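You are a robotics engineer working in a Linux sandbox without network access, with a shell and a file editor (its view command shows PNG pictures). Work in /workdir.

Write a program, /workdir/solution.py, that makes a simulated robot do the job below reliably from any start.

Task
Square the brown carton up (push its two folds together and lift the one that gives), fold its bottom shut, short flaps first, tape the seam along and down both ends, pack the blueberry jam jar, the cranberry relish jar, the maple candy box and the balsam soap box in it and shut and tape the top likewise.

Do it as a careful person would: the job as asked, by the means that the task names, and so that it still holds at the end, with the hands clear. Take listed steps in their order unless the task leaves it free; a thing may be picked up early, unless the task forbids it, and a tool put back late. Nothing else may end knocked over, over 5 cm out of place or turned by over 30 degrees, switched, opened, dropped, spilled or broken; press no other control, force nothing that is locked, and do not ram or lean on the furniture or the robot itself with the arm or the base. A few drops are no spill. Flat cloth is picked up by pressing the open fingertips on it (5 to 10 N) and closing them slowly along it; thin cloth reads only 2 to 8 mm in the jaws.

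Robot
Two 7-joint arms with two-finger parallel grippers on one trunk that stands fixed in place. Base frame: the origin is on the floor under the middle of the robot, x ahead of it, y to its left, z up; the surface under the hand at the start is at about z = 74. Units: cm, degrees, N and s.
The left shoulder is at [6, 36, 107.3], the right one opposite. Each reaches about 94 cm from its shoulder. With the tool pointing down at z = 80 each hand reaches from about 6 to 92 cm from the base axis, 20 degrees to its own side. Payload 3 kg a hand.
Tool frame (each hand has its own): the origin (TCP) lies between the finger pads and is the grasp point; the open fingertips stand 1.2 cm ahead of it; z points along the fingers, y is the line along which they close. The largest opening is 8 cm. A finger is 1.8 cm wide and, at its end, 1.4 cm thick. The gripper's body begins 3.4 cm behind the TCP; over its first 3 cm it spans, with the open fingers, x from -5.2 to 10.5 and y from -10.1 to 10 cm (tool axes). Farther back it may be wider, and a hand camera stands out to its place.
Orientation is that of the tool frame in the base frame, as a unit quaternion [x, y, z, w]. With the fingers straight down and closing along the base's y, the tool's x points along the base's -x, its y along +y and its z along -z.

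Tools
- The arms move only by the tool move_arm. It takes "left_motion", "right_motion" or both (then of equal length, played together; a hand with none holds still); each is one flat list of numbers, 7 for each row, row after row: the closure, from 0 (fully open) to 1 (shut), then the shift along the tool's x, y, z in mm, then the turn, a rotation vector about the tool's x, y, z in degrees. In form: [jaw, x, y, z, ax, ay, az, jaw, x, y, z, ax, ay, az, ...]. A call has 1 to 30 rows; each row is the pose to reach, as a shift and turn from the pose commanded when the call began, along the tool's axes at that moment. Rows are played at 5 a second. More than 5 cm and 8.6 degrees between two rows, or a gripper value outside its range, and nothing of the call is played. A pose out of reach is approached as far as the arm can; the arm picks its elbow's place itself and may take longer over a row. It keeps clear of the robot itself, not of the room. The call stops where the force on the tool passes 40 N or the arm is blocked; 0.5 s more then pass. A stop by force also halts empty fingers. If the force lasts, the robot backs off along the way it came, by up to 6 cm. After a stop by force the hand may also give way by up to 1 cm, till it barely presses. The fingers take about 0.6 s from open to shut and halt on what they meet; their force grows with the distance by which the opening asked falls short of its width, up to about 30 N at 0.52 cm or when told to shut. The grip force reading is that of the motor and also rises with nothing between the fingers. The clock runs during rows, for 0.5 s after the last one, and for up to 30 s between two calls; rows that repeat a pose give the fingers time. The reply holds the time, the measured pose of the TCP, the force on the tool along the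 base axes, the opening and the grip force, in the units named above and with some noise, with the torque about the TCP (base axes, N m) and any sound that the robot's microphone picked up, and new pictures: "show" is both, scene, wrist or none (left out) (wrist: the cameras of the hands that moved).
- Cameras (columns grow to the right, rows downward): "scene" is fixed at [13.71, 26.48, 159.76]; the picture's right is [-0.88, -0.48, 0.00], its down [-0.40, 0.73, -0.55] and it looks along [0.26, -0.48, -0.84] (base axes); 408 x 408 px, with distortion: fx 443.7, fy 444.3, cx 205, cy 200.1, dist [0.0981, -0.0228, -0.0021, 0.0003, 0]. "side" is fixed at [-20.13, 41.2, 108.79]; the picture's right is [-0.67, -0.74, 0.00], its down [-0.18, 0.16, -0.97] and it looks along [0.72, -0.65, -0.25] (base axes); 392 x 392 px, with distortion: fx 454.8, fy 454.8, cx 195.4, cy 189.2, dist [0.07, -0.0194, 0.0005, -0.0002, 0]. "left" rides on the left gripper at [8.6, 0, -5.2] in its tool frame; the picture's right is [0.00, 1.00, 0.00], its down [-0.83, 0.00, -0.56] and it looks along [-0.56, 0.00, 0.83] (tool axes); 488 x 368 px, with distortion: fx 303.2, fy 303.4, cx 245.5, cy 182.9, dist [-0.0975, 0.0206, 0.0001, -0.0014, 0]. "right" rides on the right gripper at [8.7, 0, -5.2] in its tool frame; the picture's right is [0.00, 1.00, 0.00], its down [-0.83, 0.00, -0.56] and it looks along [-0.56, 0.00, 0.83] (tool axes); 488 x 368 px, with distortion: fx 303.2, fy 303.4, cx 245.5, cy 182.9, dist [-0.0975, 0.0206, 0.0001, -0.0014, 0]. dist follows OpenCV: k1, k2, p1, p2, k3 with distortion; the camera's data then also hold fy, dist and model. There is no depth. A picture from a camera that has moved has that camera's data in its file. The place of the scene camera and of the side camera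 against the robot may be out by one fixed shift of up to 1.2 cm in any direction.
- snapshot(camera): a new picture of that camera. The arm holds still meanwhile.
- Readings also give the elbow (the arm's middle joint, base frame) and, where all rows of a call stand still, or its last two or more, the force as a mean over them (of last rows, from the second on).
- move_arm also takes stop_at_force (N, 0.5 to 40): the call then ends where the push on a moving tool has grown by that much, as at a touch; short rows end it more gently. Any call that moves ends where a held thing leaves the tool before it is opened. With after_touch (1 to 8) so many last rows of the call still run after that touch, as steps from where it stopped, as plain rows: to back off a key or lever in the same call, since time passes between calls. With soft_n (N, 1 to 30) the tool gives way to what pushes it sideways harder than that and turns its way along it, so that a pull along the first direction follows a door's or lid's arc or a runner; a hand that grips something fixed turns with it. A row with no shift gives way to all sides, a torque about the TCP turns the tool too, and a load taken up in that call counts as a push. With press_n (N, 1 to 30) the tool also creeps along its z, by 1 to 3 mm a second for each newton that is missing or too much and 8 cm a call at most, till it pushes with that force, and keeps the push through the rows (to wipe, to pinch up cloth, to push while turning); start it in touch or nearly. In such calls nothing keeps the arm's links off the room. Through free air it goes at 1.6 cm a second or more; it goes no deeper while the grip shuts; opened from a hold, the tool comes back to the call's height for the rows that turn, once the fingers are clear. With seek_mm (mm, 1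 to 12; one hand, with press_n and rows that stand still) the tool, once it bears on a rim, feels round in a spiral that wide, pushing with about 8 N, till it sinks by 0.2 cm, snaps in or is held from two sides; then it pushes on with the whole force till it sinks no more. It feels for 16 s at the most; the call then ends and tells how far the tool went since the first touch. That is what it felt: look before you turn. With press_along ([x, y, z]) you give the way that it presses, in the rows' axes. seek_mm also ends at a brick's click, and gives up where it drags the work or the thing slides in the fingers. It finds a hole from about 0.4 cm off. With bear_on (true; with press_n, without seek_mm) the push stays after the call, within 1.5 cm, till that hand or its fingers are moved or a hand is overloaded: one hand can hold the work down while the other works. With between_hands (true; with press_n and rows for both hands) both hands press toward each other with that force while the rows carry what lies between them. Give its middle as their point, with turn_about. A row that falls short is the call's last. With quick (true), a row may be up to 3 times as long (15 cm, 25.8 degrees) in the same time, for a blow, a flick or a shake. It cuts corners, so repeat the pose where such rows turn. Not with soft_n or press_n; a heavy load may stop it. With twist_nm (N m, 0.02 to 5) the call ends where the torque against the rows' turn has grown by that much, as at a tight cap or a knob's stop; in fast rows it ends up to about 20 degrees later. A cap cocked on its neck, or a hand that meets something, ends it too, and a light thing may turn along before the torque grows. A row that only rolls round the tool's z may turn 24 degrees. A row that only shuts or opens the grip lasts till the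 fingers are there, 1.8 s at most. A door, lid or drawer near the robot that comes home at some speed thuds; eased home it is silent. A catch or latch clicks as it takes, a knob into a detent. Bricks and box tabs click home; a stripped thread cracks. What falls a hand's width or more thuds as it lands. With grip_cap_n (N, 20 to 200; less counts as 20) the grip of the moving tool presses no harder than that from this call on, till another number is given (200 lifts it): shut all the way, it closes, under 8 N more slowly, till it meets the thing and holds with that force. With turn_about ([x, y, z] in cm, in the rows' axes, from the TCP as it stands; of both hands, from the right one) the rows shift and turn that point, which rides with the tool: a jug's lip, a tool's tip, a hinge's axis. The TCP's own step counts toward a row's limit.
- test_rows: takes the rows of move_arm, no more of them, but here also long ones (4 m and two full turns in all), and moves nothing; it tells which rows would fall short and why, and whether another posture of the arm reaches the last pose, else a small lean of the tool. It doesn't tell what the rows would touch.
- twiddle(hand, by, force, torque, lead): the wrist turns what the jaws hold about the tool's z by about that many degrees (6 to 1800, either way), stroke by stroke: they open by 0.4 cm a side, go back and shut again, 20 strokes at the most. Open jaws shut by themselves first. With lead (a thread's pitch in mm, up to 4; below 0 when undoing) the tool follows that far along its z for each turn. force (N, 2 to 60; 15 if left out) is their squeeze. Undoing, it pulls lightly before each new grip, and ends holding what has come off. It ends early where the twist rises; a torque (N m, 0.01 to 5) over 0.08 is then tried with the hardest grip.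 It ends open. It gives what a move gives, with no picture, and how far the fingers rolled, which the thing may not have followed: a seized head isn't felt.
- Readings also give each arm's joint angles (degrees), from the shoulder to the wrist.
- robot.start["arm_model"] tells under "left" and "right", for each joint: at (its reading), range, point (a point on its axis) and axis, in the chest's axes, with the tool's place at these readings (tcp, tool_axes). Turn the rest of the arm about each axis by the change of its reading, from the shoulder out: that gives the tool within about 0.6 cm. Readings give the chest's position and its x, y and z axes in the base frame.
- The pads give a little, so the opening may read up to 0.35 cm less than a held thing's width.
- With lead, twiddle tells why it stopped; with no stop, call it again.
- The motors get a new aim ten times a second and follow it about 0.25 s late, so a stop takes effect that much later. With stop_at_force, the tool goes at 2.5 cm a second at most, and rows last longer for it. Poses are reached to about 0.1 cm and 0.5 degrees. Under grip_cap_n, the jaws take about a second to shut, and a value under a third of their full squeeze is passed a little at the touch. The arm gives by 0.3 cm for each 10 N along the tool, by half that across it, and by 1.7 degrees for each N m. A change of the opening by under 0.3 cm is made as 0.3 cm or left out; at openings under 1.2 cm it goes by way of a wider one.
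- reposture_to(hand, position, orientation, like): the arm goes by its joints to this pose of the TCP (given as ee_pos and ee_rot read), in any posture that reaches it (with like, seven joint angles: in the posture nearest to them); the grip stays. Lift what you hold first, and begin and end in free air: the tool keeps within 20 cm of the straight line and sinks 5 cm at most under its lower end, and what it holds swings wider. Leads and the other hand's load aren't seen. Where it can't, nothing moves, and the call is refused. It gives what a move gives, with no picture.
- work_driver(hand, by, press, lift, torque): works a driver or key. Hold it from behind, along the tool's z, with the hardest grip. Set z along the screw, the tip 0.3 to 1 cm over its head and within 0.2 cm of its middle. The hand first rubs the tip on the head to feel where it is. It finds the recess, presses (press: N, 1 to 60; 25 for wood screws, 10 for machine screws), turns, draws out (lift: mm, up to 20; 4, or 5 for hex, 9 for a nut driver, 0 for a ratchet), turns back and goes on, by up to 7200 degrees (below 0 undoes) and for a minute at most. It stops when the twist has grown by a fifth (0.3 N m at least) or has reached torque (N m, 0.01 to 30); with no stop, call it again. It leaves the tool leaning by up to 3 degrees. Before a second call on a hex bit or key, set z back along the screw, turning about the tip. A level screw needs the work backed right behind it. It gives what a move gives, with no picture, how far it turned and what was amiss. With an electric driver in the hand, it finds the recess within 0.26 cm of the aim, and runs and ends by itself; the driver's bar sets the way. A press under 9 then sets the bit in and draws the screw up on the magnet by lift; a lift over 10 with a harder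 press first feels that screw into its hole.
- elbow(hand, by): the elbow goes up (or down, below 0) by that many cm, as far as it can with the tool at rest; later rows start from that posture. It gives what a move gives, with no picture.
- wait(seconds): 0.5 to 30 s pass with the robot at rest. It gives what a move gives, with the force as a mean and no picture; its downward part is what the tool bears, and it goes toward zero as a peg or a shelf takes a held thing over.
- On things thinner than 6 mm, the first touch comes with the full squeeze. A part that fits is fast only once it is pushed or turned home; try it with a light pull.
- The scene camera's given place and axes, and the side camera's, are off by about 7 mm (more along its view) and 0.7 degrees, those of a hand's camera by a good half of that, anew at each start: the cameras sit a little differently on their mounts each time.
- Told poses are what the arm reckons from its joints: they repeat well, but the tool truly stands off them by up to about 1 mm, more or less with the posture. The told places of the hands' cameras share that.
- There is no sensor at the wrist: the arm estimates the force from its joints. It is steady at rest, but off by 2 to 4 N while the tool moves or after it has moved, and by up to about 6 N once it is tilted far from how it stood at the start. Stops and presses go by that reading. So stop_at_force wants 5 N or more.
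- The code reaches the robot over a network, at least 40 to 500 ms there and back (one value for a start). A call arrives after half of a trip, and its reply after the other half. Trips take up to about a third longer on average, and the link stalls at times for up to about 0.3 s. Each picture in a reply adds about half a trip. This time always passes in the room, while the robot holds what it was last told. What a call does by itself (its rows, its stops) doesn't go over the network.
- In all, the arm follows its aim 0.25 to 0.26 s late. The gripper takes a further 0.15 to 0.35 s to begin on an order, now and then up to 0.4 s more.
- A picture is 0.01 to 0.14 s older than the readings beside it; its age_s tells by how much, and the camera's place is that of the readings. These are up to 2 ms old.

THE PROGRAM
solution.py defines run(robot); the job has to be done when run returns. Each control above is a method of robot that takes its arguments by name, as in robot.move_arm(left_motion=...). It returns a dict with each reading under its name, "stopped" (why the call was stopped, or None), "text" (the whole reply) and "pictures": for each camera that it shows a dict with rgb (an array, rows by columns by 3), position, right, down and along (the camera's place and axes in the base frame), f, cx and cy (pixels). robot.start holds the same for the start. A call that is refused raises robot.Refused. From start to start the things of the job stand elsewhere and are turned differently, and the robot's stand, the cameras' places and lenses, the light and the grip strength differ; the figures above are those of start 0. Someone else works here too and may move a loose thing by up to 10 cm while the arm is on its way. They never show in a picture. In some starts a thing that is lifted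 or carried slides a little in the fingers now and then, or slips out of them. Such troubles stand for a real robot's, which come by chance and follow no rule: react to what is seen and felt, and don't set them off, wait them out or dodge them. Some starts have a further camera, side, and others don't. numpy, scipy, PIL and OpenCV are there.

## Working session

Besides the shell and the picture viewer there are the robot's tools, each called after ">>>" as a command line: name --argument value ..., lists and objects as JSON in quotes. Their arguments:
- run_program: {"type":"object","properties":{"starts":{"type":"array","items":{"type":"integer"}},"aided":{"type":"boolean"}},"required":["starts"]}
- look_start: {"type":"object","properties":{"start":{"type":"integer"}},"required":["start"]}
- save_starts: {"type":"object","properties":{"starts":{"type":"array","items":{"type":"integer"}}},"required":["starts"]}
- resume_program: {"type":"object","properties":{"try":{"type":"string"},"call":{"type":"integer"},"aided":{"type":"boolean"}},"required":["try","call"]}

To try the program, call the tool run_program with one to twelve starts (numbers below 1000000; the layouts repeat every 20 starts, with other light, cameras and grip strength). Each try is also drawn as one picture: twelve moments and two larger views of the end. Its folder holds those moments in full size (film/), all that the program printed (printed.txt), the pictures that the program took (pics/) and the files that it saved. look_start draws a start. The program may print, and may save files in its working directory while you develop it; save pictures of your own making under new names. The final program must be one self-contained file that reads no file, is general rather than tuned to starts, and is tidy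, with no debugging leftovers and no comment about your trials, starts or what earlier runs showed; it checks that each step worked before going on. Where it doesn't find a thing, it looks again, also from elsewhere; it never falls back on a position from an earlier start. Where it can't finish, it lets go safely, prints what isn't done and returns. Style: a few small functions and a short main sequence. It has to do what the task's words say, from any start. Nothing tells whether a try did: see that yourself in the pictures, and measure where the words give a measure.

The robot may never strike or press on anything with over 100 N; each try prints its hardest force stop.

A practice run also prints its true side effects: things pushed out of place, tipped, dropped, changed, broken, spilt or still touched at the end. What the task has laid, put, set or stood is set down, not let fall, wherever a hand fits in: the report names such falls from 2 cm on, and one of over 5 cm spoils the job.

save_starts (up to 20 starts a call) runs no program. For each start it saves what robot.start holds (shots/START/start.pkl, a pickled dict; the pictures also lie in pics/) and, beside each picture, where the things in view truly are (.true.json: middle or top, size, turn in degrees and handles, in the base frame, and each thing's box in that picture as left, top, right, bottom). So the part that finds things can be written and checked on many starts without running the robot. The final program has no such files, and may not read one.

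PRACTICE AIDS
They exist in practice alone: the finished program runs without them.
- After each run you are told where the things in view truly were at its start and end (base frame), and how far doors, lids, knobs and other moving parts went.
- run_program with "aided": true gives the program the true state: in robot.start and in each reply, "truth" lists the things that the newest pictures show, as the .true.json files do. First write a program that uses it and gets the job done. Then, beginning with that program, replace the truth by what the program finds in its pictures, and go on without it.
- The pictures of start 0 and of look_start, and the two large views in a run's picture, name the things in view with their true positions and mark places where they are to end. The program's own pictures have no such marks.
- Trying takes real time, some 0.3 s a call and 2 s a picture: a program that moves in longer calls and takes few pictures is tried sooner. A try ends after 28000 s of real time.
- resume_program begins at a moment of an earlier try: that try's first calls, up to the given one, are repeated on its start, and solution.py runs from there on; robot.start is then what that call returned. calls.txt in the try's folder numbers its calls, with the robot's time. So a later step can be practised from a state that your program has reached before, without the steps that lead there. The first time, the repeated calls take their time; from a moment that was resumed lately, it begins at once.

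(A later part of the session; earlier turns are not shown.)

```bash
cd /workdir; cat src/p3.py
```

```text
# ---------------------------------------------------------------- the things on the table

# discs (x, y, radius) cover a thing's footprint; width is where it is gripped.
Thing = namedtuple('Thing', 'shape discs top length width hand')
GUN = 'tape gun'
THINGS = {
    GUN: Thing(Shape(np.r_[disc(3.6, 79.7, 3.65, 0.9), oblong(13, 2.2, 78, -8.8, -1.8)], 'red', 'not red'),
               vec((3.65, 0.9, 5.4), (13, -4, 2.6), (-14, -1.8, 1.6), (-10, -1.8, 1.6), (-5, -1.8, 1.6)), 79.8, 30.7, 2.2, 'right'),
    'maple candy box': Thing(Shape(oblong(9, 5, 77), 'warm', 'bare'), vec((-2.2, 0, 3), (2.2, 0, 3)), 77, 9, 5, 'left'),
    'balsam soap box': Thing(Shape(oblong(7.5, 4.8, 77), 'green', 'bare'), vec((-1.5, 0, 2.9), (1.5, 0, 2.9)), 77, 7.5, 4.8, 'left'),
    'cranberry relish jar': Thing(Shape(disc(2.7, 79.6), 'red', 'bare'), vec((0, 0, 2.7)), 79.6, 5.2, 5.2, 'left'),
    'blueberry jam jar': Thing(Shape(disc(2.7, 79.6), 'gold', 'bare'), vec((0, 0, 2.7)), 79.6, 5.2, 5.2, 'left'),
}
SHEET = Shape(oblong(37.2, 26.3, 74.9), 'warm', 'table')
ANYWHERE = vec(52, -15, 0, 0), vec(30, 58, 180, 0)
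NEARBY = vec(13, 13, 180, 0)
# The table's plane in cells of 1 cm.
CELLS = np.stack(np.meshgrid(np.arange(10., 95), np.arange(-90., 55), [TABLE], indexing='ij'), -1)[:, :, 0]


def cells_under(place, first, last, half_width):
    frame = Frame(place, TABLE)
    s, v = ((CELLS - frame.at(0, 0)) @ axis for axis in (frame.u, frame.t))
    return (s > first) & (s < last) & (abs(v) < half_width)


def cells_near(name, place, margin):
    discs = THINGS[name].discs
    gaps = np.linalg.norm((CELLS[:, :, None] - placed(discs, place)[0])[..., :2], axis=-1) - discs[:, 2]
    return gaps.min(-1) < margin


def room(cells, name, places):
    """How far a thing at each of these places stays from the marked cells."""
    discs = THINGS[name].discs
    index = np.moveaxis(placed(discs, places) - CELLS[0, 0], -1, 0)[:2]
    return (ndimage.map_coordinates(ndimage.distance_transform_edt(~cells), index, order=1) - discs[:, 2]).min(1)


def survey(rig, hands=HANDS):
    """Pictures of the whole table."""
    views = []
    for x, pitch in ((44, 34), (54, 14)):
        rig.attempt({h: [camera_at(vec(x, {'left': 10, 'right': -44}[h], 120), 180, pitch)] for h in hands}, step=4.5)
        views += [rig.view(h) for h in hands]
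    return views


def find_sheet(views, guess, spread):
    """The flat carton's place, with the slots of its upper layer toward its left end, or None."""
    place, score = fit(views, SHEET, guess, spread)
    grid = np.array([(s, v, 74.8) for v in (-11, -9, -7, 7, 9, 11) for s in np.arange(-5, -2, 0.1)])
    dark = []
    for flip in (0, 180):
        light = [v.sample(v.light, placed(grid, place + vec(0, 0, flip, 0))).reshape(6, -1) for v in views]
        dark.append(np.median(np.vstack([1 - (a.min(1) + 0.01) / (np.median(a, 1) + 0.01) for a in light]), 1).max())
    place[2] = wrap(place[2] + 180 * np.argmax(dark) + 90) - 90
    return place if score > 0.4 else None


class Scene:
    """What is known of the table and the things on it."""

    def __init__(self):
        self.places = {}            # of the gun and the goods
        self.carton = self.work = None      # the carton's place, and where it is folded and taped
        self.edge = self.free = None        # the table's near edge and its bare cells
        self.held = self.grasp = None       # what is carried, and the pose in which it was gripped
        self.gun_home = None        # where the gun belongs, while it is elsewhere

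    def others(self, name):
        return {other: place for other, place in self.places.items() if other != name}

    def taken(self, name):
        return [point for other, place in self.others(name).items() for point in placed(THINGS[other].discs, place)[0]]

    def search(self, rig, name, views=()):
        """Finds a thing anywhere on the table, from new viewpoints where these views do not show it."""
        hand = THINGS[name].hand
        for eye in (None, vec(46, 20, 118), vec(62, 4, 118), vec(38, 0, 118), vec(60, 26, 118)):
            if eye is not None:
                eye = eye if hand == 'left' else vec(eye[0], -eye[1] - 36, eye[2])
                views = [rig.look(hand, eye, azimuth(hand, eye) + 120)]
            if views:
                place, score = fit(views, THINGS[name].shape, *ANYWHERE, self.taken(name), slack=1.2)
                if score > 0.6:
                    self.places[name] = place
                    return
        raise Trouble(f'the {name} is not in sight')

    def inspect(self, rig, name, bearing=100):
        """Looks straight down at a thing, following it if it has been moved. Returns the view."""
        thing, from_aside = THINGS[name], False
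        for _ in range(6):
            guess = self.places[name]
            eye = Frame(guess, 105).at(-8 * from_aside, -3 * from_aside)
            view = rig.look(thing.hand, eye, azimuth(thing.hand, eye) + bearing)
            place, score = fit([view], thing.shape, guess, NEARBY, self.taken(name))
            if score < 0.6:
                from_aside = not from_aside         # glare can bleach its top
                if not from_aside:
                    self.search(rig, name)
                continue
            self.places[name] = place
            if norm((place - guess)[:2]) < 3:
                return view
        raise Trouble(f'the {name} is not to be made out')

    def calibrate(self, rig, name):
        """Finds how far a wrist camera is out sideways, by seeing one thing from two directions."""
        hand = THINGS[name].hand
        for _ in range(3):
            seen = [(self.inspect(rig, name, bearing).axes[:2, :2], self.places[name][:2]) for bearing in (140, 60)]
            error = np.linalg.solve(seen[0][0] - seen[1][0], seen[0][1] - seen[1][1])
            if norm(error) < 1.3:
                rig.offset[hand][:2] -= error
                self.places[name][:2] -= seen[1][0] @ error
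                return
        raise Trouble(f'the {hand} camera sees the {name} in two places')


def look_round(rig, scene):
    """Finds the things, maps the table and chooses the work place."""
    rig.rest(*HANDS)
    views = survey(rig)
    scene.carton = find_sheet(views, *ANYWHERE)
    if scene.carton is None:
        views += [rig.look(h, vec(50, -18 * SIDE[h] - 10, 126), 150) for h in HANDS]
        scene.carton = find_sheet(views, *ANYWHERE)
    if scene.carton is None:
        raise Trouble('the flat carton is not in sight')
    for name in THINGS:
        scene.search(rig, name, views)
    bare = np.max([v.sample(v.masks['bare'], CELLS) for v in views], 0) > 0.5
    bare |= cells_under(scene.carton, -19, 19, 13.5) & (bare.sum(1) > 25)[:, None]
    scene.edge = CELLS[np.flatnonzero(bare[:45].sum(1) < 30).max(initial=0), 0, 0] + 0.5
    for name, place in scene.places.items():
        bare |= cells_near(name, place, 2.5)
    scene.free = ndimage.binary_closing(bare, iterations=2) & (CELLS[..., 0] > scene.edge)
    scene.calibrate(rig, GUN)
    scene.calibrate(rig, min(scene.others(GUN), key=lambda name: norm(scene.places[name][:2] - (45, 15))))
    scene.work = work_place(scene.edge)


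def work_place(edge):
    """Where both arms reach the standing carton well, clear of the table's edge and of each other."""
    return vec(42.3, -25, -111, 0) + max(0, edge - 36.8) * vec(1, -1, -1.4, 0)


def work_zone(place):
    """The room that the carton's flaps need, the hands at its ends, and the wrist that takes the gun up beside it."""
    return cells_under(place, -19, 19, 15) | cells_under(place, 0, 27, 4) | cells_under(vec(42, place[1], -90), 0, 22, 21)


# ---------------------------------------------------------------- taking and setting down

def grasps(name, place, to_pack):
    """Ways to grip a thing. Goods for packing are held so that the hand need not go deep into the carton."""
    thing = THINGS[name]
    if name == GUN:
        return [Pose(Frame(place, 76.7).at(-4.5, -1.8), pitched(place[2] + 180, -15), 0.4)]
    if 'jar' in name:
        return [Pose(at_height(place, 79.8), pitched(azimuth('left', place) + a, 18), 0) for a in (80, 50, 110, 20, 140)]
    yaws = sorted((place[2], place[2] + 180), key=lambda yaw: abs(wrap(yaw - azimuth('left', place) - 125)))
    back, pitch = (thing.length / 2 - 0.7, 35) if to_pack else (0, 0)
    return [Pose(at_height(place, 76.9) - heading(yaw) * back, pitched(yaw, pitch), 1 - (thing.width + 1.7) / 8) for yaw in yaws]


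def clearance(scene, name, grasp):
    """How far the hand's low parts stay from the other things, counted up to 0.5 cm; less if the wrist leans off the table."""
    finger = 4 * (1 - grasp.jaw) + 0.7
    parts = [(0, -finger, 1.2, 1), (0, finger, 1.2, 1), (-4.4, 0, -3.4, 1.6), (-1.5, -7.5, -3.7, 2.5), (-1.5, 7.5, -3.7, 2.5)]
    wrist = at_height(grasp.p - grasp.R[:, 2] * 20, TABLE)
    behind = ~scene.free & (CELLS[..., 0] > scene.edge + 30)
    gaps = [-1 if behind[np.linalg.norm(CELLS - wrist, axis=-1) < 1].any() else 0.5]
    for other, place in scene.others(name).items():
        for *local, radius in parts:
            point = grasp.p + grasp.R @ local
            if point[2] < THINGS[other].top + 0.8:
                discs = THINGS[other].discs
                gaps.append(min(np.linalg.norm((placed(discs, place)[0] - point)[:, :2], axis=1) - discs[:, 2]) - radius)
    return min(gaps)


def holds(rig, name):
    return abs(rig.opening(THINGS[name].hand) - THINGS[name].width) < 0.55


def take(rig, scene, name, to_pack=False):
    """Grips a thing and lifts it a little."""
    thing, hand = THINGS[name], THINGS[name].hand
    failures = 0
    for _ in range(6):
        scene.inspect(rig, name)
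        options = sorted(grasps(name, scene.places[name], to_pack), key=lambda g: -round(clearance(scene, name, g), 1))
        grasp = options[failures % len(options)]
        if rig.attempt({hand: [raised(grasp, 14), raised(grasp, 7)]}):
            failures += 1
        elif match([rig.view(hand)], thing.shape, scene.places[name])[0] > 0.25:
            if rig.attempt({hand: [grasp]}, step=1, stop_at_force=14):
                failures += 1
            else:
                rig.jaws([hand], 1, 200 if name == GUN else 20)
                if holds(rig, name) and not rig.attempt({hand: [Pose(grasp.p + Z * 2)]}, step=1) and holds(rig, name):
                    scene.held, scene.grasp = name, grasp
                    if name == GUN and scene.gun_home is None:
                        scene.gun_home = scene.places[GUN]
                    return
                rig.attempt({hand: [Pose(grasp.p)]}, step=1, stop_at_force=8)
                rig.jaws([hand], grasp.jaw)
        rig.attempt({hand: [rig.here(hand, Z * 9)]})
    raise Trouble(f'the {name} could not be gripped')


def carry(rig, scene, *way, step=2.5, swing=6):
    """Carries what is held along a way, and makes sure that it is still there."""
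    name, hand = scene.held, THINGS[scene.held].hand
    problem = rig.attempt({hand: [pose._replace(jaw=1) for pose in way]}, step, swing)
    if problem:
        rig.wait(1)
    if not holds(rig, name):
        scene.held = None
        rig.jaws([hand], scene.grasp.jaw)
        rig.rest(hand)
        raise Slip(name, fallen=True)
    if problem:
        raise Trouble(problem)


def lower(rig, scene, pose):
    """Lowers what is held to a pose, or till it bears on something. Returns how far over the pose it ends."""
    hand = THINGS[scene.held].hand
    rig.attempt({hand: [pose._replace(jaw=1)]}, step=0.4, stop_at_force=14)
    return rig.aim[hand].p[2] - pose.p[2]


def release(rig, scene, pose):
    hand = THINGS[scene.held].hand
    rig.jaws([hand], pose.jaw)
    scene.held = None
    rig.go(hand, rig.here(hand, Z * 4), Pose(at_height(pose.p, 97)), step=2.5)


def lay_down(rig, scene, place, height):
    """Carries what is held at some height to a place on the table and sets it down there."""
    name, grasp, old = scene.held, scene.grasp, scene.places[scene.held]
    spin = turn(Z, place[2] - old[2])
    goal = Pose(at_height(place, 0) + spin @ (grasp.p - at_height(old, 0)), spin @ grasp.R, grasp.jaw)
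    carry(rig, scene, raised(goal, height), raised(goal, 3))
    lower(rig, scene, goal)
    release(rig, scene, goal)
    scene.places[name] = place
    if place is scene.gun_home:
        scene.gun_home = None


def take_back(rig, scene, *way_back):
    """Lays what sits badly in the jaws where it was taken from, so that it can be gripped anew."""
    name = scene.held
    carry(rig, scene, *way_back)
    lay_down(rig, scene, scene.places[name], 10)
    raise Slip(name, fallen=False)


def spare_place(scene, name, zone, wish):
    """A place for a thing out of the zone: the one wished for, or else the nearest roomy one on the table."""
    if room(zone, name, wish)[0] > 0:
        return wish
    places = np.c_[CELLS[..., :2].reshape(-1, 2), np.tile(wish[2:], (CELLS[..., 0].size, 1))]
    within_reach = abs(reach(THINGS[name].hand, places) - 56) < 16
    to_border = room(~scene.free, name, places)
    to_others = np.min([room(cells_near(*other, 0), name, places) for other in scene.others(name).items()], 0, initial=99)
    good = within_reach & (to_border > 1.5) & (to_others > 2.5) & (room(zone, name, places) > 1)
    cost = np.hypot(*(places - wish)[:, :2].T) + 8 * np.maximum(0, 5.5 - to_others) + 4 * np.maximum(0, 5 - to_border)
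    if not good.any():
        raise Trouble(f'there is no room to put the {name} aside')
    return places[good][cost[good].argmin()]


def put_aside(rig, scene, name, zone):
    if room(zone, name, scene.places[name])[0] <= 0:
        rig.rest('left' if name == GUN else 'right')
        take(rig, scene, name)
        carry(rig, scene, raised(scene.grasp, 7.5))
        lay_down(rig, scene, spare_place(scene, name, zone, scene.places[name]), 7.5)


# ---------------------------------------------------------------- after a slip

# The gun's parts in the frame of its handle.
HANDLE = Shape(oblong(12.5, 2.8, 77.5), 'red', 'not red')
COCKED = Shape(np.array([(x, y, z - 1.1 * x, *out) for x, y, z, *out in oblong(9.5, 3, 91)]), 'red', 'not red')     # sticking up
RIM = Shape(disc(5.35, 79.5, 12.45, 2.7)[2:9], 'not table', 'table')        # of the roll, hub up
TREAD = Shape(np.array([(12.5 + 5.35 * cos(a), 2.5 * side, 79.4 + 5.35 * sin(a), 0, side)
                        for side in (-1, 1) for a in range(30, 151, 15)]), 'warm', 'not warm')      # of the roll on edge


def swing_over(rig, pose):
    """Takes the right hand to a pose, fingers down, with the wrist as near to the middle of its range as can be."""
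    yaw = np.degrees(np.arctan2(pose.R[1, 0], pose.R[0, 0]))
    rig.swing('right', pose, (*ELBOW_UP['right'][:6], -50 - wrap(yaw - azimuth('right', pose.p) - 227)))


def find_handle(rig):
    """The place of the fallen gun's handle, heading for the roll, and whether it sticks up."""
    for eye in (vec(40, -62, 124), vec(32, -72, 120), vec(54, -44, 126), vec(52, -8, 126), vec(36, -34, 128), vec(36, -4, 126)):
        place, score = fit([from_above(rig, eye)], HANDLE, vec(*eye[:2], 0, 0), vec(28, 28, 90, 0), slack=1.7, coarse=1.3)
        if score < 0.55:
            continue
        ahead = azimuth('right', place) + 150
        view = rig.look('right', at_height(place, 118), ahead + wrap(place[2] + 90 - ahead, 180))
        place, score = fit([view], HANDLE, place, vec(6, 6, 25, 0), slack=1.7, coarse=1.3)
        if score > 0.8:
            beyond = np.array([(x, y, 78) for x in range(7, 17) for y in range(-2, 3)])
            hub, tape, plate = view.masks['red'], view.masks['warm'] * (view.sat > 0.62), view.light * (1 - view.sat)
            body = np.max([hub, tape, plate], 0)
            place[2] += 180 * view.sample(body, placed(beyond, [place, place + vec(0, 0, 180, 0)])).sum(1).argmax()
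            return place, False
        place, score = fit([view], COCKED, place, vec(7, 7, 180, 0), slack=1.7, coarse=1.3)
        if score > 0.88:
            return place, True
    raise Trouble(f'the {GUN} is not in sight')


def topple_gun(rig, place):
    """Pushes the gun whose handle sticks up onto its side, away from the robot."""
    frame, side = Frame(place, 87.5), np.copysign(1, -sin(place[2]))
    swing_over(rig, Pose(frame.at(3.5, -6 * side, 22), pitched(place[2], -22)))
    rig.go('right', Pose(frame.at(3.5, -6 * side), jaw=1), Pose(frame.at(3.5, 7 * side, -1)), step=1, stop_at_force=12)


def tip_gun(rig, scene, place):
    """Takes the gun that stands on edge by its roll, turns it clear of the carton and tips it over at its old place."""
    old, over_handle = scene.places[GUN], abs(wrap(place[2] - azimuth('right', place) - 47)) < 158      # the wrist's range
    grasp = Pose(Frame(place, 82.8).at(12.5, 0), pitched(place[2] + 180 * over_handle), 0)
    clear, goal, R = Frame(scene.carton, 84.3).at(33, 14), Frame(old, 82.8).at(3.6, 0), pitched(old[2] + 180)
    swing_over(rig, raised(grasp, 26))
    rig.attempt({'right': [grasp]}, step=1, stop_at_force=12)
    if rig.aim['right'].p[2] < 85:
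        rig.jaws(['right'], 1)
        rig.attempt({'right': [Pose(grasp.p + Z * 1.5), Pose(clear), Pose(R=R), Pose(goal + Z * 1.5),
                               Pose(goal, turn(heading(old[2]), 45) @ R)]}, step=1, swing=4)
        rig.jaws(['right'], 0)
        rig.go('right', rig.here('right', rig.aim['right'].R[:, 2] * -7), step=0.6)


def draw_clear(rig, scene, place):
    """If the arm has no room at the fallen gun's handle, presses on its roll and draws it away. Tells whether it did."""
    roll, from_grip = Frame(place, 78.5).at(12, 0), heading(place[2]) * 16
    grips = CELLS - from_grip
    cramped = cells_under(scene.carton + np.r_[from_grip, 0], -23, 23, 19) | cells_under(scene.carton, -21, 21, 17)
    cramped |= (reach('right', grips) < 35) | (grips[..., 0] > scene.edge + 30) & (grips[..., 1] > scene.carton[1] - 25)
    shifts = CELLS[~cramped & (ndimage.distance_transform_edt(scene.free) > 5)] - at_height(roll, TABLE)
    shift = min(shifts, key=norm)
    if norm(shift) > 2.5:
        rig.swing('right', Pose(roll + Z * 30, pitched(scene.carton[2] + 20, -8)))
        rig.attempt({'right': [Pose(roll, jaw=0.9)]}, step=1, stop_at_force=8)
        if rig.aim['right'].p[2] < 87.5:
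            down = Z * np.clip((rig.force('right')[2] - 14) * 0.03, -0.5, 0.5)
            rig.attempt({'right': [rig.here('right', down), rig.here('right', down + shift)]}, step=1)
        rig.go('right', rig.here('right', Z * 4))
    return norm(shift) > 2.5


def hang_gun(rig, place, hub_up, skew):
    """Lifts the fallen gun by the end of its handle till it hangs, its hub away from the camera. Tells whether it does."""
    u = heading(place[2])
    grasp = Pose(at_height(place, 76.4) - u * (3.8 + 0.6 * hub_up), pitched(place[2] + 180 * hub_up + skew, 10), 0.3)
    swing_over(rig, raised(grasp, 30))
    rig.go('right', grasp, step=1, stop_at_force=14)
    rig.jaws(['right'], 1, 20)
    if holds(rig, GUN):
        rig.attempt({'right': [Pose(grasp.p + u * out + Z * up) for out, up in ((2, 16), (7, 27), (10, 50))]}, step=2.5)
        rig.wait(1)
    return holds(rig, GUN)


def lay_from_hanging(rig, place):
    """Swings the hanging gun past plumb and lays it down."""
    u, yaw, end = heading(place[2]), place[2] + 180, Frame(place, 76.6).at(-13, -1.8)
    rig.swing('right', Pose(at_height(end + u * 12, 126), pitched(yaw)))
    rig.go('right', Pose(end + u * 12 + Z * 33, pitched(yaw, 30)), Pose(R=pitched(yaw, -15)), swing=5)
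    rig.go('right', *[Pose(end + u * 18 * (1 - cos(a)) + Z * 29.5 * sin(a), pitched(yaw, -a / 5))
                      for a in (70, 55, 30, 10, 0)], step=1.2)


def right_gun(rig, scene):
    """Lays the fallen gun, hub up, about where it was taken from."""
    old = scene.places[GUN]
    for skew in (0, 0, 0, 12, -12, 0, 0):
        with suppress(Trouble):
            place, cocked = find_handle(rig)
            hub_up = match([rig.seen], RIM, place, 1.5)[0] > 0.5
            on_edge, score = fit([rig.seen], TREAD, place, vec(1.5, 1.5, 8, 0), slack=1.4, coarse=1.3)
            DEV('gun', place, hub_up, score)
            if cocked:
                topple_gun(rig, place)
            elif score > 0.75:
                tip_gun(rig, scene, on_edge)
            elif hub_up and norm(Frame(place, 0).at(8.8, 3.8) - at_height(old, 0)) < 8 and abs(wrap(place[2] - old[2])) < 30:
                return
            elif not draw_clear(rig, scene, place) and hang_gun(rig, place, hub_up, skew):
                lay_from_hanging(rig, old)
        if holds(rig, GUN):
            rig.attempt({'right': [Pose(at_height(rig.aim['right'].p, 76.6))]}, step=1, stop_at_force=9)
        rig.attempt({'right': [Pose(jaw=0.3)] * 6})
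        rig.rest('right')
    raise Trouble(f'the {GUN} cannot be taken up again')


def again(step, rig, scene, *arguments):
    """Does a step that carries something, and begins it anew where the thing slips out."""
    for _ in range(5):
        try:
            return step(rig, scene, *arguments)
        except Slip as slip:
            print(f'{slip}; it is taken up again')
            rig.rest(*HANDS)
            if slip.name == GUN and slip.fallen:
                right_gun(rig, scene)
                rig.rest('right')
    return step(rig, scene, *arguments)
```

```bash
cd /workdir; cat src/p5.py
```

```text
# ---------------------------------------------------------------- folding and taping

BOTTOM_UP, UPRIGHT = 92.65, 85.25       # the height of the upper flaps' hinges
ELBOW_OUT = (-55, 10, 35, 115, 0, 70, 50)       # keeps the right arm off the left hand while taping


def outline(z):
    return Shape(oblong(22.7, 15.7, z), 'warm', 'not warm')


def find_box(rig, scene, z, shape=None, good=0.6):
    """Looks where the carton stands, shut or of the shape given. Returns its frame at the hinges' height z."""
    place = locate(rig, scene, shape or outline(z + 0.35), scene.carton * vec(1, 1, 1, 0), good=good)
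    if place is None:
        raise Trouble('the carton is not as it should be')
    scene.carton = place
    return Frame(place, z)


def find_end(rig, scene, box):
    """Finds the carton by its right end wall, which looks the same however the long flaps stand."""
    foot = [(11.35, v, TABLE, 1, 0) for v in np.linspace(-6.5, 6.5, 12)]
    corners = [(11.35, 7.85 * side, z, 0, side) for side in (-1, 1) for z in np.linspace(TABLE + 1, box.z - 2, 9)]
    view = rig.look('right', box.at(27, 0, 24), box.place[2] + 250)
    place, score = fit([view], Shape(np.array(foot + corners), 'warm', 'table'), scene.carton, vec(6, 6, 15, 0))
    if score > 0.6:
        scene.carton = place


def patch(box, s, v, z):
    steps = np.linspace(-1.5, 1.5, 9)
    return np.array([[box.at(s + a, v + b, z) for a in steps] for b in steps])


def covered(view, box, *point):
    """The share of a patch around this point of the carton's frame that shows card."""
    return view.sample(view.masks['warm'], patch(box, *point)).mean()


def flap_pose(box, hand, long, angle, face, gap=0):
    """Fingers on the outside (face 1) or the inside (face -1) of a flap that leans inward by angle."""
    inward = -SIDE[hand] * (box.t if long else box.u)
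    station = SIDE[hand] * (2 - max(angle, 0) / 17)       # the hands pass each other as the long flaps come down
    hinge = box.at(station, 7.5 * SIDE[hand]) if long else box.at(11 * SIDE[hand], 0, -0.35)
    lean = 28 + (hand == 'right') * np.clip(face * angle / 5, 0, 12) if long else 35
    R = tool_axes(inward * sin(lean) - Z * cos(lean), -box.t)
    if hand == 'right' and not long:
        R = turn(box.u, -18) @ R
    along, normal = Z * cos(angle) + inward * sin(angle), face * (Z * sin(angle) - inward * cos(angle))
    steep = -R[:, 2] @ normal
    if steep > 0:       # the fingertips touch the flap's face
        length, off = 6.5 - min(2, 3 * steep), vec(0.9, 1.4) @ abs(normal @ R[:, :2])
    else:       # the fingers' sides touch its edge
        length, off = 6.5, ((0.9 if long else 1.9) - 1.1 * steep) / (-R[:, 2] @ along)
    return Pose(hinge + along * length + normal * (off + gap + 0.35 * (face > 0)) - R[:, 2] * 1.2, R, 0 if long else 1)


def sweep(rig, box, long, face, angles, step=1, **options):
    """Both hands bend a pair of flaps through these angles. Returns why they stopped short, or None."""
    return rig.attempt({h: [flap_pose(box, h, long, a, face) for a in angles] for h in HANDS}, step=step, **options)


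def tuck_pose(box, hand, angle, gap=0):
    """The inner one of the open fingers on a short flap, so that it can follow the flap into the carton."""
    inward = -SIDE[hand] * box.u
    R = turn(box.u, -22 * (hand == 'right')) @ tool_axes(inward * sin(12) - Z * cos(12), -box.t)
    along, normal = Z * cos(angle) + inward * sin(angle), Z * sin(angle) - inward * cos(angle)
    touch = box.at(11 * SIDE[hand], -2, -0.35) + along * (5 if angle < 75 else 3.6) + normal * (0.35 + gap)
    return Pose(touch - R @ vec(-0.9 * (hand == 'right'), SIDE[hand] * (5.4 if angle < 78 else 4), 1.2), R, 0)


def lift_pose(box, hand, angle, gap=0):
    """Fingers that reach in from the end under a short flap, and stay behind it as it comes up to angle."""
    outward = SIDE[hand] * box.u
    R = turn(box.u, -12 * (hand == 'right')) @ pitched(box.place[2] + 180, 50 * SIDE[hand])
    along, normal = Z * cos(angle) - outward * sin(angle), Z * sin(angle) + outward * cos(angle)
    tips = box.at(11 * SIDE[hand], 0, -0.35) + along * 5.5 + normal * np.interp(angle, (-90, -70, -45), (3.4, 2, 1.25))
    return Pose(tips + outward * gap - R[:, 2] * 1.2, R, 1)


def raise_short(rig, box):
    """Gets under the spread short flaps and bends them in so far that they spring back to upright."""
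    rig.both(lambda h: [raised(lift_pose(box, h, -90, 4), 12), lift_pose(box, h, -90, 4)])
    rig.both(lambda h: [lift_pose(box, h, a) for a in range(-90, 51, 10)], step=1.2)
    rig.both(lambda h: [lift_pose(box, h, 20), lift_pose(box, h, 0, 2), raised(lift_pose(box, h, 0, 4), 6)], step=1.5)


def fold_short(rig, box, extra):
    """Folds the short flaps in and holds them well past level so that they stay level. Fails if one sticks out."""
    rig.both(lambda h: [raised(tuck_pose(box, h, 0, 3), 8), tuck_pose(box, h, 0, 3)])
    angles = (0, 15, 30, 45, 60, 77, 79, 90, 105, 120, 135, 150)
    rig.both(lambda h: [tuck_pose(box, h, a) for a in (*angles, {'left': 165, 'right': 161}[h] + extra)], step=1)
    rig.wait(25)
    rig.both(lambda h: [tuck_pose(box, h, a) for a in (150, 130, 110, 90, 79)], step=1.5)
    rig.both(lambda h: [rig.here(h, Z * 12 + box.u * SIDE[h] * 4)], step=2.5)
    rig.rest('left')
    view = from_above(rig, at_height(box.place, 125) - X * 4.5)
    rig.rest('right')
    return all(min(covered(view, box, 15 * end, v, 2) for v in (-5, 0, 5)) < 0.5 for end in (-1, 1))


def hold_pose(box, z, s=6, v=-0.3, skew=-25):
    """The left fingertips on the long flaps; as given, one on each side of the seam."""
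    R = pitched(box.place[2] - 90 + skew, -50)
    return Pose(box.at(s, v, z + 0.35) - R @ vec(0.9, 0, 1.2), R, 0)


def hold_down(rig, box, *spot):
    """Bears on the long flaps with the left hand, at about 22 N, so that they stay shut and the carton stays put."""
    rig.go('left', hold_pose(box, -0.7, *spot), step=0.6)
    rig.go('left', rig.here('left', -Z * np.clip((22 - rig.force('left')[2]) * 0.04, -0.2, 0.8)))
    if rig.force('left')[2] < 8:
        raise Trouble('the left hand finds no flaps under it')


def shift_hold(rig, box, *spot):
    rig.go('left', rig.here('left', Z * 3), hold_pose(box, 2, *spot), step=1.5)
    hold_down(rig, box, *spot)


def fold_long(rig, box, start):
    """Folds the long flaps from the angle start and leaves the left hand on them. Fails if they catch."""
    def beside(hand, out, up):
        pose = flap_pose(box, hand, True, start, 1, 1.2)
        return pose._replace(p=pose.p + (box.t * SIDE[hand] * out + Z * up) * (start < 0))

    rig.both(lambda h: [beside(h, 0, 0)._replace(p=box.at(13 * SIDE[h], 13 * SIDE[h], 11.5)),
                        beside(h, 2.5, 5), beside(h, 2.5, 0), beside(h, 0, 0)])
    if sweep(rig, box, True, 1, range(start, 41, 10), step=0.8, stop_at_force=15) or sweep(rig, box, True, 1, (50, 60, 70, 80, 88, 96)):
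        rig.both(lambda h: [rig.here(h, box.t * SIDE[h] * 2 + Z), rig.here(h, box.t * SIDE[h] * 4 + Z * 8)])
        rig.rest(*HANDS)
        return False
    rig.go('left', rig.here('left', Z * 3), hold_pose(box, 2.5, v=-1), hold_pose(box, -0.4, v=-0.6), step=1, swing=6)
    rig.go('right', *[rig.here('right', Z * up + box.t * out) for up, out in ((0.6, 0.3), (2, 3), (12, 6))], step=1.5)
    hold_down(rig, box)
    return True


def shove(rig, scene, z, goal):
    """Slides the standing carton to a place, between fingertips on its two ends."""
    def pose(hand, place, gap, up=0):
        box = Frame(place, z)
        return Pose(box.at((12.85 + gap) * SIDE[hand], 0, up - 2.5), lift_pose(box, hand, 0).R, 0.2)

    rig.rest(*HANDS)
    rig.both(lambda h: [pose(h, scene.carton, 2.5, 14), pose(h, scene.carton, 2.5)])
    rig.both(lambda h: [pose(h, scene.carton, -0.2), pose(h, goal, -0.2), pose(h, goal, 2)], step=0.7, swing=2)
    rig.both(lambda h: [pose(h, goal, 3, 14)])
    rig.rest(*HANDS)
    scene.carton = goal


def hold_shut(rig, scene, z):
    """Makes sure that the left hand lies on the seam, folding the long flaps anew if not. Returns the carton's frame."""
    for _ in range(4):
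        box = find_box(rig, scene, z, good=0.4)
        if norm((rig.aim['left'].p - hold_pose(box, 0).p)[:2]) < 2.2:
            return box
        shove(rig, scene, z, scene.work)
        fold_long(rig, Frame(scene.work, z), 0)
    raise Trouble('the long flaps do not fold shut')


def gun_pose(box, s, z, slope, v=0):
    """The grip on the gun that has the roller at (s, v, z) and the handle rising toward the right end by slope."""
    ahead, side = -box.u * cos(slope) - Z * sin(slope), Z * cos(slope) - box.u * sin(slope)
    under = np.cross(side, ahead)
    return Pose(box.at(s, v, z + 0.35) - ahead * 18.9 + side * 3.35 + under * 0.3,
                tool_axes(under * cos(16) + ahead * sin(16), -ahead), 1)


def gun_ways(grasp, box):
    """The way that turns the gun upright, low over the table beside the carton, and its way on to the left end."""
    flat, upright = raised(grasp, 4), gun_pose(box, 26, TABLE + 3.6 - box.z, 70, 13)
    turning = [raised(blend(flat, upright, share), 3.6 * sin(180 * share)) for share in np.linspace(0, 1, 5)]
    over = [gun_pose(box, *point) for point in ((8, 4, 90, 7), (-6, 4, 90, 7), (-15, 3, 100))]
    return turning + [gun_pose(box, 24, 3, 70, 9)], over


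def check_seat(rig, scene, *way_back):
    """Lays the gun down again if it has slid in the jaws; when it sits right, its handle fills most of the picture."""
    view = rig.view('right')
    handle = np.maximum(view.masks['red'], view.light < 0.1)[:int(view.middle[1])]
    DEV('seat', handle.mean())
    if handle.mean() < 0.43:
        take_back(rig, scene, *way_back)


def guide(rig, scene, box, way, step, push=0):
    """Takes the gun's roller through these points, each moved toward the right end by push."""
    carry(rig, scene, *[gun_pose(box, s + push, *rest) for s, *rest in way], step=step, swing=4)
    DEV('roll', way[-1], push, rig.opening('right'), rig.state['right_gripper_force'], 'T', round(box.t @ rig.state['right_wrist_torque'], 2), 'F', vec(box.u @ rig.force('right'), rig.force('right')[2]))


def tape_up(rig, scene, box):
    """Pushes the roller on the left end till the tape is heard to take, and rolls it up onto the flaps.

    The push keeps growing on the way, since the gun yields in the jaws and does not spring back.
    """
    guide(rig, scene, box, [(-14.5, -1, 108), (-13.4, -4.2, 117)], 1.5)
    for push, slope in ((0, 117), (0.3, 117), (0.6, 118), (0.8, 121), (0.9, 125)):
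        guide(rig, scene, box, [(-11.85, -4.2, slope)] * 3, 0.4, push)
        if 'rip' in rig.heard:
            break
    guide(rig, scene, box, [(-11.4, -3, 116), (-11, -1.9, 107), (-10.6, -0.8, 96)], 0.6, push)
    guide(rig, scene, box, [(-10.45, 0, 85), (-10.3, 0.6, 76), (-10.2, 1.1, 70), (-10.1, 1.5, 70),
                            (-9.8, 1.5, 70), (-9.5, 0.55, 70), (-8.9, 0.5, 72)], 0.45, push)


def tape_down(rig, scene, box):
    """Rolls the tape along the seam, past the left hand, and round the edge of the right end."""
    shift_hold(rig, box, 2, -5.8, -12)
    guide(rig, scene, box, [(-5, 0.4, 66), (10.6, 0.4, 66)], 0.8)
    shift_hold(rig, box, -5, -2.5, -12)
    guide(rig, scene, box, [(11.4, 0.9, 68), (12.3, 0.9, 68), (12.9, 0.4, 68), (12.9, -0.3, 66),
                            (11.5, -0.8, 62), (11.4, -0.8, 32)], 0.75)
    guide(rig, scene, box, [(10.6, -0.6, 28), (10, -0.4, 25), (10, -2, 25)], 0.5)


def lay_tape(rig, scene, z):
    """Lays a strip up the left end, along the seam and down the right end. Tells whether it stayed in one piece."""
    box = hold_shut(rig, scene, z)
    rig.swing('right', camera_at(at_height(scene.places[GUN], 112), 90), ELBOW_OUT)
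    take(rig, scene, GUN)
    up, over = gun_ways(scene.grasp, box)
    carry(rig, scene, up[0])
    check_seat(rig, scene)
    carry(rig, scene, *up, *over)
    check_seat(rig, scene, *over[::-1], *up[::-1])
    rig.heard = ''
    tape_up(rig, scene, box)
    tape_down(rig, scene, box)
    whole = 'snap' not in rig.heard
    guide(rig, scene, box, [(10, -4.5, 25)], 0.5)
    guide(rig, scene, box, [(15, -4.5, 25), (20, -4, 35)], 0.8)        # tears the strip off
    carry(rig, scene, *up[::-1])
    rig.go('left', rig.here('left', Z * 5), rig.here('left', Z * 13 - box.u * 12), step=2)
    return whole


def taped(rig, box):
    """Whether tape, which is more saturated than card, lies along the seam and down both ends."""
    for end, yaw, pitch in ((0, 270, 34), (-1, 195, 15), (1, 250, 34)):
        view = rig.look('right', box.at(24 * end, 0, 26), box.place[2] + yaw, pitch)
        track = [(11.35 * end, z) for z in (-1.2, -1.9, -2.6, -3.3)] if end else [(s, 0.35) for s in range(-10, 11, 2)]
        sat = view.sample(view.sat, np.array([[box.at(s, v, z) for v in (-4.5, -0.8, 0.8, 4.5)] for s, z in track]))
        DEV('contrast', sat[:, 1:3].min(1) - sat[:, ::3].mean(1))
        if (sat[:, 1:3].min(1) - sat[:, ::3].mean(1)).min() < 0.05:
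            return False
    return True


def return_gun(rig, scene, zone):
    """Lays the gun where it belongs, or aside while that place is in the zone."""
    if scene.held is None:
        take(rig, scene, GUN)
        carry(rig, scene, raised(scene.grasp, 7.5))
    lay_down(rig, scene, spare_place(scene, GUN, zone, scene.gun_home), 7.5)


def seal(rig, scene, z, start, zone):
    """Folds the upper flaps shut from the angle start, short ones first, and tapes them."""
    spread = start < 0
    for extra in (0, 4, 8, 8):
        box = Frame(scene.carton, z)
        rig.rest(*HANDS)
        if spread:
            raise_short(rig, box)
        spread = not fold_short(rig, box, extra)
        if not spread and fold_long(rig, box, start):
            break
        find_end(rig, scene, box)
    else:
        raise Trouble('the flaps do not fold shut')
    for tries_left in (3, 2, 1, 0):
        whole = again(lay_tape, rig, scene, z)
        again(return_gun, rig, scene, zone)
        rig.rest(*HANDS)
        if taped(rig, find_box(rig, scene, z)) and (whole or not tries_left):
            return
    raise Trouble('the tape does not lie along the seam and down both ends')


def seal_bottom(rig, scene):
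    seal(rig, scene, BOTTOM_UP, 0, work_zone(scene.carton))
```

```bash
cd /workdir; cat src/p6.py src/p7.py src/dev.py
```

```text
# ---------------------------------------------------------------- turning the carton over and packing it

CLAMP_POSTURE = {'left': (-10, 56, 56, 111, 46, 30, -126), 'right': (54, 45, -80, 158, 94, 109, -168)}
# The goods in their order, each with the side or the end of the carton that it goes to.
GOODS = {'blueberry jam jar': -1, 'cranberry relish jar': 1, 'maple candy box': 1, 'balsam soap box': -1}
FLAPS = np.r_[oblong(37.8, 14.4, UPRIGHT + 0.6), oblong(21.7, 31, UPRIGHT + 0.6)]
SPREAD = Shape(FLAPS[(abs(FLAPS[:, :2]) > (12, 8.5)).any(1)], 'warm', 'not warm')      # the top flaps level


def clamp_pose(box, hand, roll, tilt, z, gap):
    """A level hand against an end wall, rolled about the carton's length."""
    inward, camera = -SIDE[hand] * box.u, turn(box.u, -roll) @ -Z
    R = tool_axes(inward * cos(tilt) + camera * sin(tilt), camera)
    edge = -0.9 * np.sign(tilt)
    return Pose(at_height(box.place, z) - inward * (11.35 + gap) + camera * edge - R @ vec(edge, 0, 1.2), R, 0.2)


def turn_over(rig, scene):
    """Rolls the carton onto its taped bottom between the two hands, and sets it where the left hand reaches into it."""
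    def follow(way, **options):
        rig.both(lambda h: [clamp_pose(box, h, *point) for point in way], **options)

    def clamped():
        return (rig.force('right') - rig.force('left')) @ box.u > 10

    for _ in range(3):
        box = find_box(rig, scene, BOTTOM_UP)
        rig.rest(*HANDS)
        for h in HANDS:
            rig.swing(h, clamp_pose(box, h, 0, 25, 100, 7), CLAMP_POSTURE[h])
        follow([(0, 25, 100, 7), (0, 9, 84.8, 2)], step=2)
        follow([(0, 9, 84.8, -0.6)] * 2, step=0.5)
        if clamped():
            break
        follow([(0, 9, 84.8, 2), (0, 25, 100, 7)])
        rig.rest(*HANDS)
    else:
        raise Trouble('the hands get no hold on the carton')
    follow([(0, 6, 91, -0.6)], step=1)
    scene.carton = scene.work = vec(scene.work[0], -24, scene.work[2], 0)
    box = Frame(scene.carton, UPRIGHT)
    follow([(0, 6, 91, -0.6)], step=1, swing=2)
    follow([(roll, 6 - roll / 15, 91, -0.6) for roll in range(10, 181, 10)], swing=6)
    follow([(180, -9, 83.2, -0.6)], step=1)
    if not clamped():
        raise Trouble('the carton has left the hands')
    follow([(180, -9, 82, -0.6), (180, -9, 82, 0.6), (180, -9, 83, 2.5)], step=0.5)
    follow([(180, -25, 100, 7)], step=2.5)
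    rig.rest(*HANDS)
    find_box(rig, scene, UPRIGHT, outline(UPRIGHT + 7.5))


def bend_out(rig, box, long):
    """Bends a pair of top flaps out and far down, so that they spring back to about level."""
    def inside(hand, up):
        return raised(flap_pose(box, hand, long, 0, -1, 1.2), up)

    rig.both(lambda h: [inside(h, 0)._replace(p=box.at(15 * SIDE[h], 9 * SIDE[h] * long, 14))])
    rig.both(lambda h: [Pose(box.at(2 * SIDE[h], 7 * SIDE[h], 11))] * long + [inside(h, 3.5), inside(h, 0)])
    if not sweep(rig, box, long, -1, range(0, -161, -10)):
        sweep(rig, box, long, -1, range(-160, -69, 10), step=1.5)
    rig.both(lambda h: [rig.here(h, Z * 10)])


def open_top(rig, scene):
    """Spreads the four top flaps, so that a hand can dip into the carton."""
    for _ in range(3):
        box = Frame(scene.carton, UPRIGHT)
        bend_out(rig, box, False)
        bend_out(rig, box, True)
        rig.rest(*HANDS)
        box = find_box(rig, scene, UPRIGHT, SPREAD, good=0.3)
        if min(covered(rig.seen, box, s, v, 0.5) for s, v in ((16, -2), (-16, -2), (0, 13), (0, -13))) > 0.5:
            return
    raise Trouble('the top flaps do not stay open')


def packed_pose(box, name):
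    """Where the hand lets go of one of the goods: the jars stand in the middle, the boxes lie at the ends."""
    side = GOODS[name]
    if 'jar' in name:
        return Pose(box.at(0, 3.5 * side, -5.2), pitched(box.place[2] + 90 * side, 18), 0.15)
    return Pose(box.at(6.2 * side, 1.1, -4.5), turn(box.t, -15 * side) @ pitched(box.place[2] - 90, 10), 0.28)


def put_in(rig, scene, name):
    take(rig, scene, name, to_pack=True)
    grasp, goal = scene.grasp, packed_pose(Frame(scene.carton, UPRIGHT), name)
    between = Pose(at_height((grasp.p + goal.p) / 2, 95), pitched(100, 18))
    way = [raised(grasp, 14), between, Pose(at_height(goal.p, 95), goal.R)]
    carry(rig, scene, *way, Pose(at_height(goal.p, 91.5)))
    if lower(rig, scene, goal) > 1.5:
        take_back(rig, scene, *way[::-1])
    release(rig, scene, goal)
    rig.go('left', raised(between, 4))


def looks(view, box, name):
    """The colours at the place in the carton that one of the goods goes to."""
    spot = (0, 3.4 * GOODS[name], -5) if 'jar' in name else (7 * GOODS[name], 0, -7.5)
    return view.sample(view.tint, patch(box, *spot))


def pack(rig, scene):
    """Puts the goods in, each till it shows at its place."""
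    box = Frame(scene.carton, UPRIGHT)
    for name in GOODS:
        empty = looks(rig.seen, box, name)
        for _ in range(5):
            rig.rest('right')
            try:
                put_in(rig, scene, name)
            except Slip as slip:
                print(slip)
            rig.rest('left')
            box = find_box(rig, scene, UPRIGHT, SPREAD, good=0.3)
            DEV('looks', abs(looks(rig.seen, box, name) - empty).sum(-1).mean())
            if abs(looks(rig.seen, box, name) - empty).sum(-1).mean() > 0.035:
                break
        else:
            raise Trouble(f'the {name} does not show in the carton')
        del scene.places[name]


def overlap(scene):
    """How far the carton stands in the way of a hand that lays the gun in its own place."""
    return 0 if scene.gun_home is None else scene.gun_home[1] + 25 - scene.carton[1]


def seal_top(rig, scene):
    seal(rig, scene, UPRIGHT, -90, work_zone(scene.carton) if overlap(scene) > 2 else cells_under(scene.carton, -13, 13, 9.5))


def put_gun_back(rig, scene):
    """Where the carton stands on the gun's own place, slides it to the left and lays the gun there."""
    if scene.gun_home is not None:
        shove(rig, scene, UPRIGHT, scene.carton - np.r_[heading(scene.carton[2]), 0] * max(0, overlap(scene)))
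        find_box(rig, scene, UPRIGHT)
        again(return_gun, rig, scene, cells_under(scene.carton, -13, 13, 9.5))
    laid = scene.places[GUN]
    scene.inspect(rig, GUN)
    rig.rest(*HANDS)
    if scene.gun_home is not None or abs(wrap(scene.places[GUN][2] - laid[2])) > 25:
        raise Trouble(f'the {GUN} does not lie in its place')
    if norm((scene.places[GUN] - laid)[:2]) > 4:
        print(f'the {GUN} has been moved since it was laid back')


# ---------------------------------------------------------------- the job

STEPS = {'find the things': look_round,
         'square the carton up': square_up,
         'stand it bottom up': stand_up,
         'make its corners square': true_up,
         'shut and tape its bottom': seal_bottom,
         'turn it over': turn_over,
         'open its top': open_top,
         'pack the goods': pack,
         'shut and tape its top': seal_top,
         'put the tape gun back': put_gun_back}


def let_go(rig, scene):
    """Puts back what is held and takes the hands clear."""
    with suppress(Trouble):
        if scene.held:
            hand = THINGS[scene.held].hand
            rig.attempt({hand: [Pose(at_height(rig.aim[hand].p, max(rig.aim[hand].p[2] + 13, 103)))]}, step=1)
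            lay_down(rig, scene, scene.places[scene.held], 26)
    if scene.held:
        rig.attempt({THINGS[scene.held].hand: [rig.here(THINGS[scene.held].hand, -Z * 35)]}, step=0.5, stop_at_force=8)
    rig.attempt({h: [Pose(jaw=0)] * 4 + [rig.here(h, Z * 12)] for h in HANDS})
    with suppress(Trouble):
        rig.rest(*HANDS)


def run(robot):
    rig, scene = Rig(robot), Scene()
    for number, step in enumerate(STEPS.values()):
        try:
            step(rig, scene)
        except Trouble as why:
            print(f'Stopped: {why}. Not done: {", ".join(list(STEPS)[number:])}.')
            let_go(rig, scene)
            return
    print('The carton is packed and taped at its bottom and top.')


# ---- dev hooks
import pickle, base64, zlib, traceback
np.set_printoptions(precision=2, suppress=True, linewidth=200)
VERBOSE = False; SC = []; REL = [None, None]; TRUTH = {}; CALLS = [0]; RIG = []; LOG = open('log.txt', 'w')
def log(*a): print(*a, file=LOG, flush=True)
class Spy:
    def __init__(s, r): s.r = r; s.start = r.start; s.Refused = r.Refused; s.note(r.start)
    def note(s, x):
        for t in x.get('truth') or []: TRUTH[t['name']] = t
    def __getattr__(s, n):
        def f(**kw):
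            x = getattr(s.r, n)(**kw); CALLS[0] += 1; s.note(x)
            ex = [l for l in x['text'].split('\n') if not l.startswith(('time','left_','right_','chest','left joints','right joints','pictures','stops so far','stopped in'))] if n != 'snapshot' else []
            if x.get('stopped'): ex.append(x['stopped'].split(';')[0])
            if ex: log(f'  !{CALLS[0]} {n} in', [q.name for q in traceback.extract_stack()[:-1] if q.name not in ('g', 'f', 'play', 'attempt', 'move', 'go', 'both', 'again')][-2:], ' / '.join(ex).replace('approached as far as the arm can', '')[:230])
            for h in HANDS if n == 'move_arm' else ():
                if h + '_motion' in kw:
                    q = np.array(x[h + '_joint angles']); lo, hi = np.array(s.start['arm_model'][h]['range']).T; m = np.minimum(q - lo, hi - q)
                    if m.min() < 4: log(f'      lim {CALLS[0]}', h, f'j{m.argmin() + 1}={q[m.argmin()]:.0f}', [f.name for f in traceback.extract_stack()[:-1] if f.name not in ('g', 'f', 'play', 'attempt', 'move', 'go', 'both', 'again', 'carry', 'follow')][-1])
            if SC and SC[0].held and n != 'snapshot':
                name = SC[0].held; h = THINGS[name].hand; t = truth_of(name)
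                if t:
                    R = Rotation.from_quat(x[h + '_ee_rot']).as_matrix(); rel = R.T @ (vec(*t[0]) - x[h + '_ee_pos'])
                    if VERBOSE or REL[0] != name or norm(rel - REL[1]) > 0.3:
                        log(f"    ~{CALLS[0]} t={x['time']:.1f} {name[:9]} rel {rel} z {x[h + '_ee_pos'][2]:.0f} tilt {t[2]} o {x[h + '_opening']} g {x[h + '_gripper_force']} F {vec(*x[h + '_contact_force'])} T {R.T @ x[h + '_wrist_torque']}"); REL[:] = name, rel
            return x
        return f
def say(tag=''):
    g = RIG[0]; l = g.state
    log(f"#{CALLS[0]} {tag} t={l['time']:.0f}", *[f"| {h[0]} {g.measured(h,0).p.round(1)} F{g.force(h).round(0)} o{l[h+'_opening']:.1f} {[round(v) for v in l[h+'_joint angles']]}" for h in HANDS])
def carton():
    o = [''.join(w[:2] for w in n.replace('brown carton ', '').replace(' flap', '').split()) + f"={t['now']:.0f}" for n, t in TRUTH.items() if 'now' in t and abs(t['now']) > 2.5 and n not in ('brown carton left wall', 'brown carton right wall')]
    t = TRUTH.get('brown carton'); i = TRUTH.get('brown carton inside')
    return ' '.join(sorted(o)) + f" tilt {t and t['tilt']} {i and (i['top'], i['yaw'])}"
def spy(name, after):
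    f = globals()[name]
    def g(*a, **k):
        r = f(*a, **k); after(r, *a); return r
    globals()[name] = g
def truth_of(name):
    t = TRUTH.get('red tape gun' if name == GUN else name); return t and (t['centre'], t['yaw'], t.get('tilt'))
_fit = fit; LAST = [0]
def fit(*a, **k):
    r = _fit(*a, **k); LAST[0] = r[1]; return r
def peek(rig):
    if TRUTH: rig.robot.snapshot(camera='scene')
    return carton()
def DEV(tag, *a): log('   ', tag, *a)
spy('take', lambda r, rig, sc, n, *a: log(f'#{CALLS[0]} took', n, sc.places[n][:3], truth_of(n), 'o', rig.opening(THINGS[n].hand)))
spy('locate', lambda r, *a: log(f'#{CALLS[0]} locate', r, round(float(LAST[0]), 2), carton()))
spy('view_sheet', lambda r, rig, sc: log(f'#{CALLS[0]} sheet', Frame(sc.carton, 0).at(-7.5, 0)[:2], sc.carton[2].round(1), round(float(LAST[0]), 2), truth_of('brown carton')))
spy('fold_short', lambda r, rig, *a: log(f'#{CALLS[0]} short', r, peek(rig)))
spy('raise_short', lambda r, rig, *a: log(f'#{CALLS[0]} raised', peek(rig)))
spy('hold_down', lambda r, rig, *a: log(f'#{CALLS[0]} hold', rig.force('left')))
spy('fold_long', lambda r, rig, *a: log(f'#{CALLS[0]} long', r, rig.force('left')))
spy('put_in', lambda r, rig, sc, n: (peek(rig), log(f'#{CALLS[0]} packed', n, truth_of(n))))
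_wait = Rig.wait
def wait(rig, seconds):
    _wait(rig, seconds)
    if seconds > 15: log(f'#{CALLS[0]} dwell', ' '.join(w for w in peek(rig).split() if w[:2] in ('le', 'ri')), rig.force('left'), rig.force('right'))
Rig.wait = wait
def keep(tag, scene):
    rig = RIG[0]; log(f"#{CALLS[0]} KEEP {tag} t={rig.state['time']:.0f}")
    d = dict(calls=CALLS[0], aim={h: tuple(a) for h, a in rig.aim.items()}, gains=rig.gains, offset=rig.offset, scene=dict(vars(scene), grasp=None), step=tag)
    open(f'keep_{tag}.txt', 'w').write(base64.b64encode(zlib.compress(pickle.dumps(d))).decode())
BLOB = None
def run(robot):
    rig, scene, first = Rig(Spy(robot)), Scene(), 0; RIG.append(rig); SC.append(scene)
    if BLOB:
        d = pickle.loads(zlib.decompress(base64.b64decode(BLOB))); CALLS[0] = d['calls']; first = d['step'] + 1
        rig.aim = {h: Pose(*a) for h, a in d['aim'].items()}; rig.gains = d['gains']; rig.offset = d['offset']; scene.__dict__.update(d['scene'])
    if first == 7: find_box(rig, scene, UPRIGHT, SPREAD, good=0.3)
    for number, step in list(enumerate(STEPS.values()))[first:]:
        try:
            step(rig, scene); keep(number, scene)
            if number == 0: log('edge', scene.edge, 'work', scene.work, rig.offset)
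        except Trouble as why:
            log('STOP', why, [f'{q.name}:{q.lineno}' for q in traceback.extract_tb(why.__traceback__)]); say('END'); print('STOP', number, str(why)[:150])
            let_go(rig, scene); return
    print('DONE')
spy('find_handle', lambda r, rig: log(f'#{CALLS[0]} handle', r, round(float(LAST[0]), 2), truth_of(GUN)))
spy('lay_from_hanging', lambda r, rig, *a: log(f'#{CALLS[0]} laid', rig.opening('right'), rig.force('right')))
spy('draw_clear', lambda r, rig, *a: log(f'#{CALLS[0]} drawn', r))
```

```bash
cd /workdir; ls runs/100_start414 runs/100_start426; wc runs/100_start414/log.txt runs/100_start426/log.txt; cat runs/100_start414/printed.txt | cut -c1-300 | tail; cat runs/100_start426/printed.txt | cut -c1-300| tail; cat lg.sh
```

```text
runs/100_start414:
calls.txt
film
film.png
keep_0.txt
keep_1.txt
keep_2.txt
keep_3.txt
log.txt
pics
printed.txt
solution.py

runs/100_start426:
calls.txt
film
film.png
keep_0.txt
keep_1.txt
keep_2.txt
keep_3.txt
keep_4.txt
keep_5.txt
keep_6.txt
keep_7.txt
log.txt
pics
printed.txt
solution.py
   89  1522  8572 runs/100_start414/log.txt
  126  1649  9287 runs/100_start426/log.txt
  215  3171 17859 total
the tape gun slipped; it is taken up again
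STOP 4 the tape gun cannot be taken up again
STOP 8 right hand out of reach, approached as far as the arm can: row 8 (row 8: the arm is stretched; short by 1.0 cm and 2.0 degrees)
#!/bin/bash
# lg.sh run: condensed log
grep -v "~\|contrast\|KEEP\| locate \| packed \| hold \|heard: snap$" runs/$1/log.txt | sed -e 's/babo=90 //; s/bawa=8[0-9] //; s/frbo=90 //; s/tilt 90 //; s/stopped in //; s/the force on the tool //; s/move_arm in //' | cut -c1-${2:-190}
```

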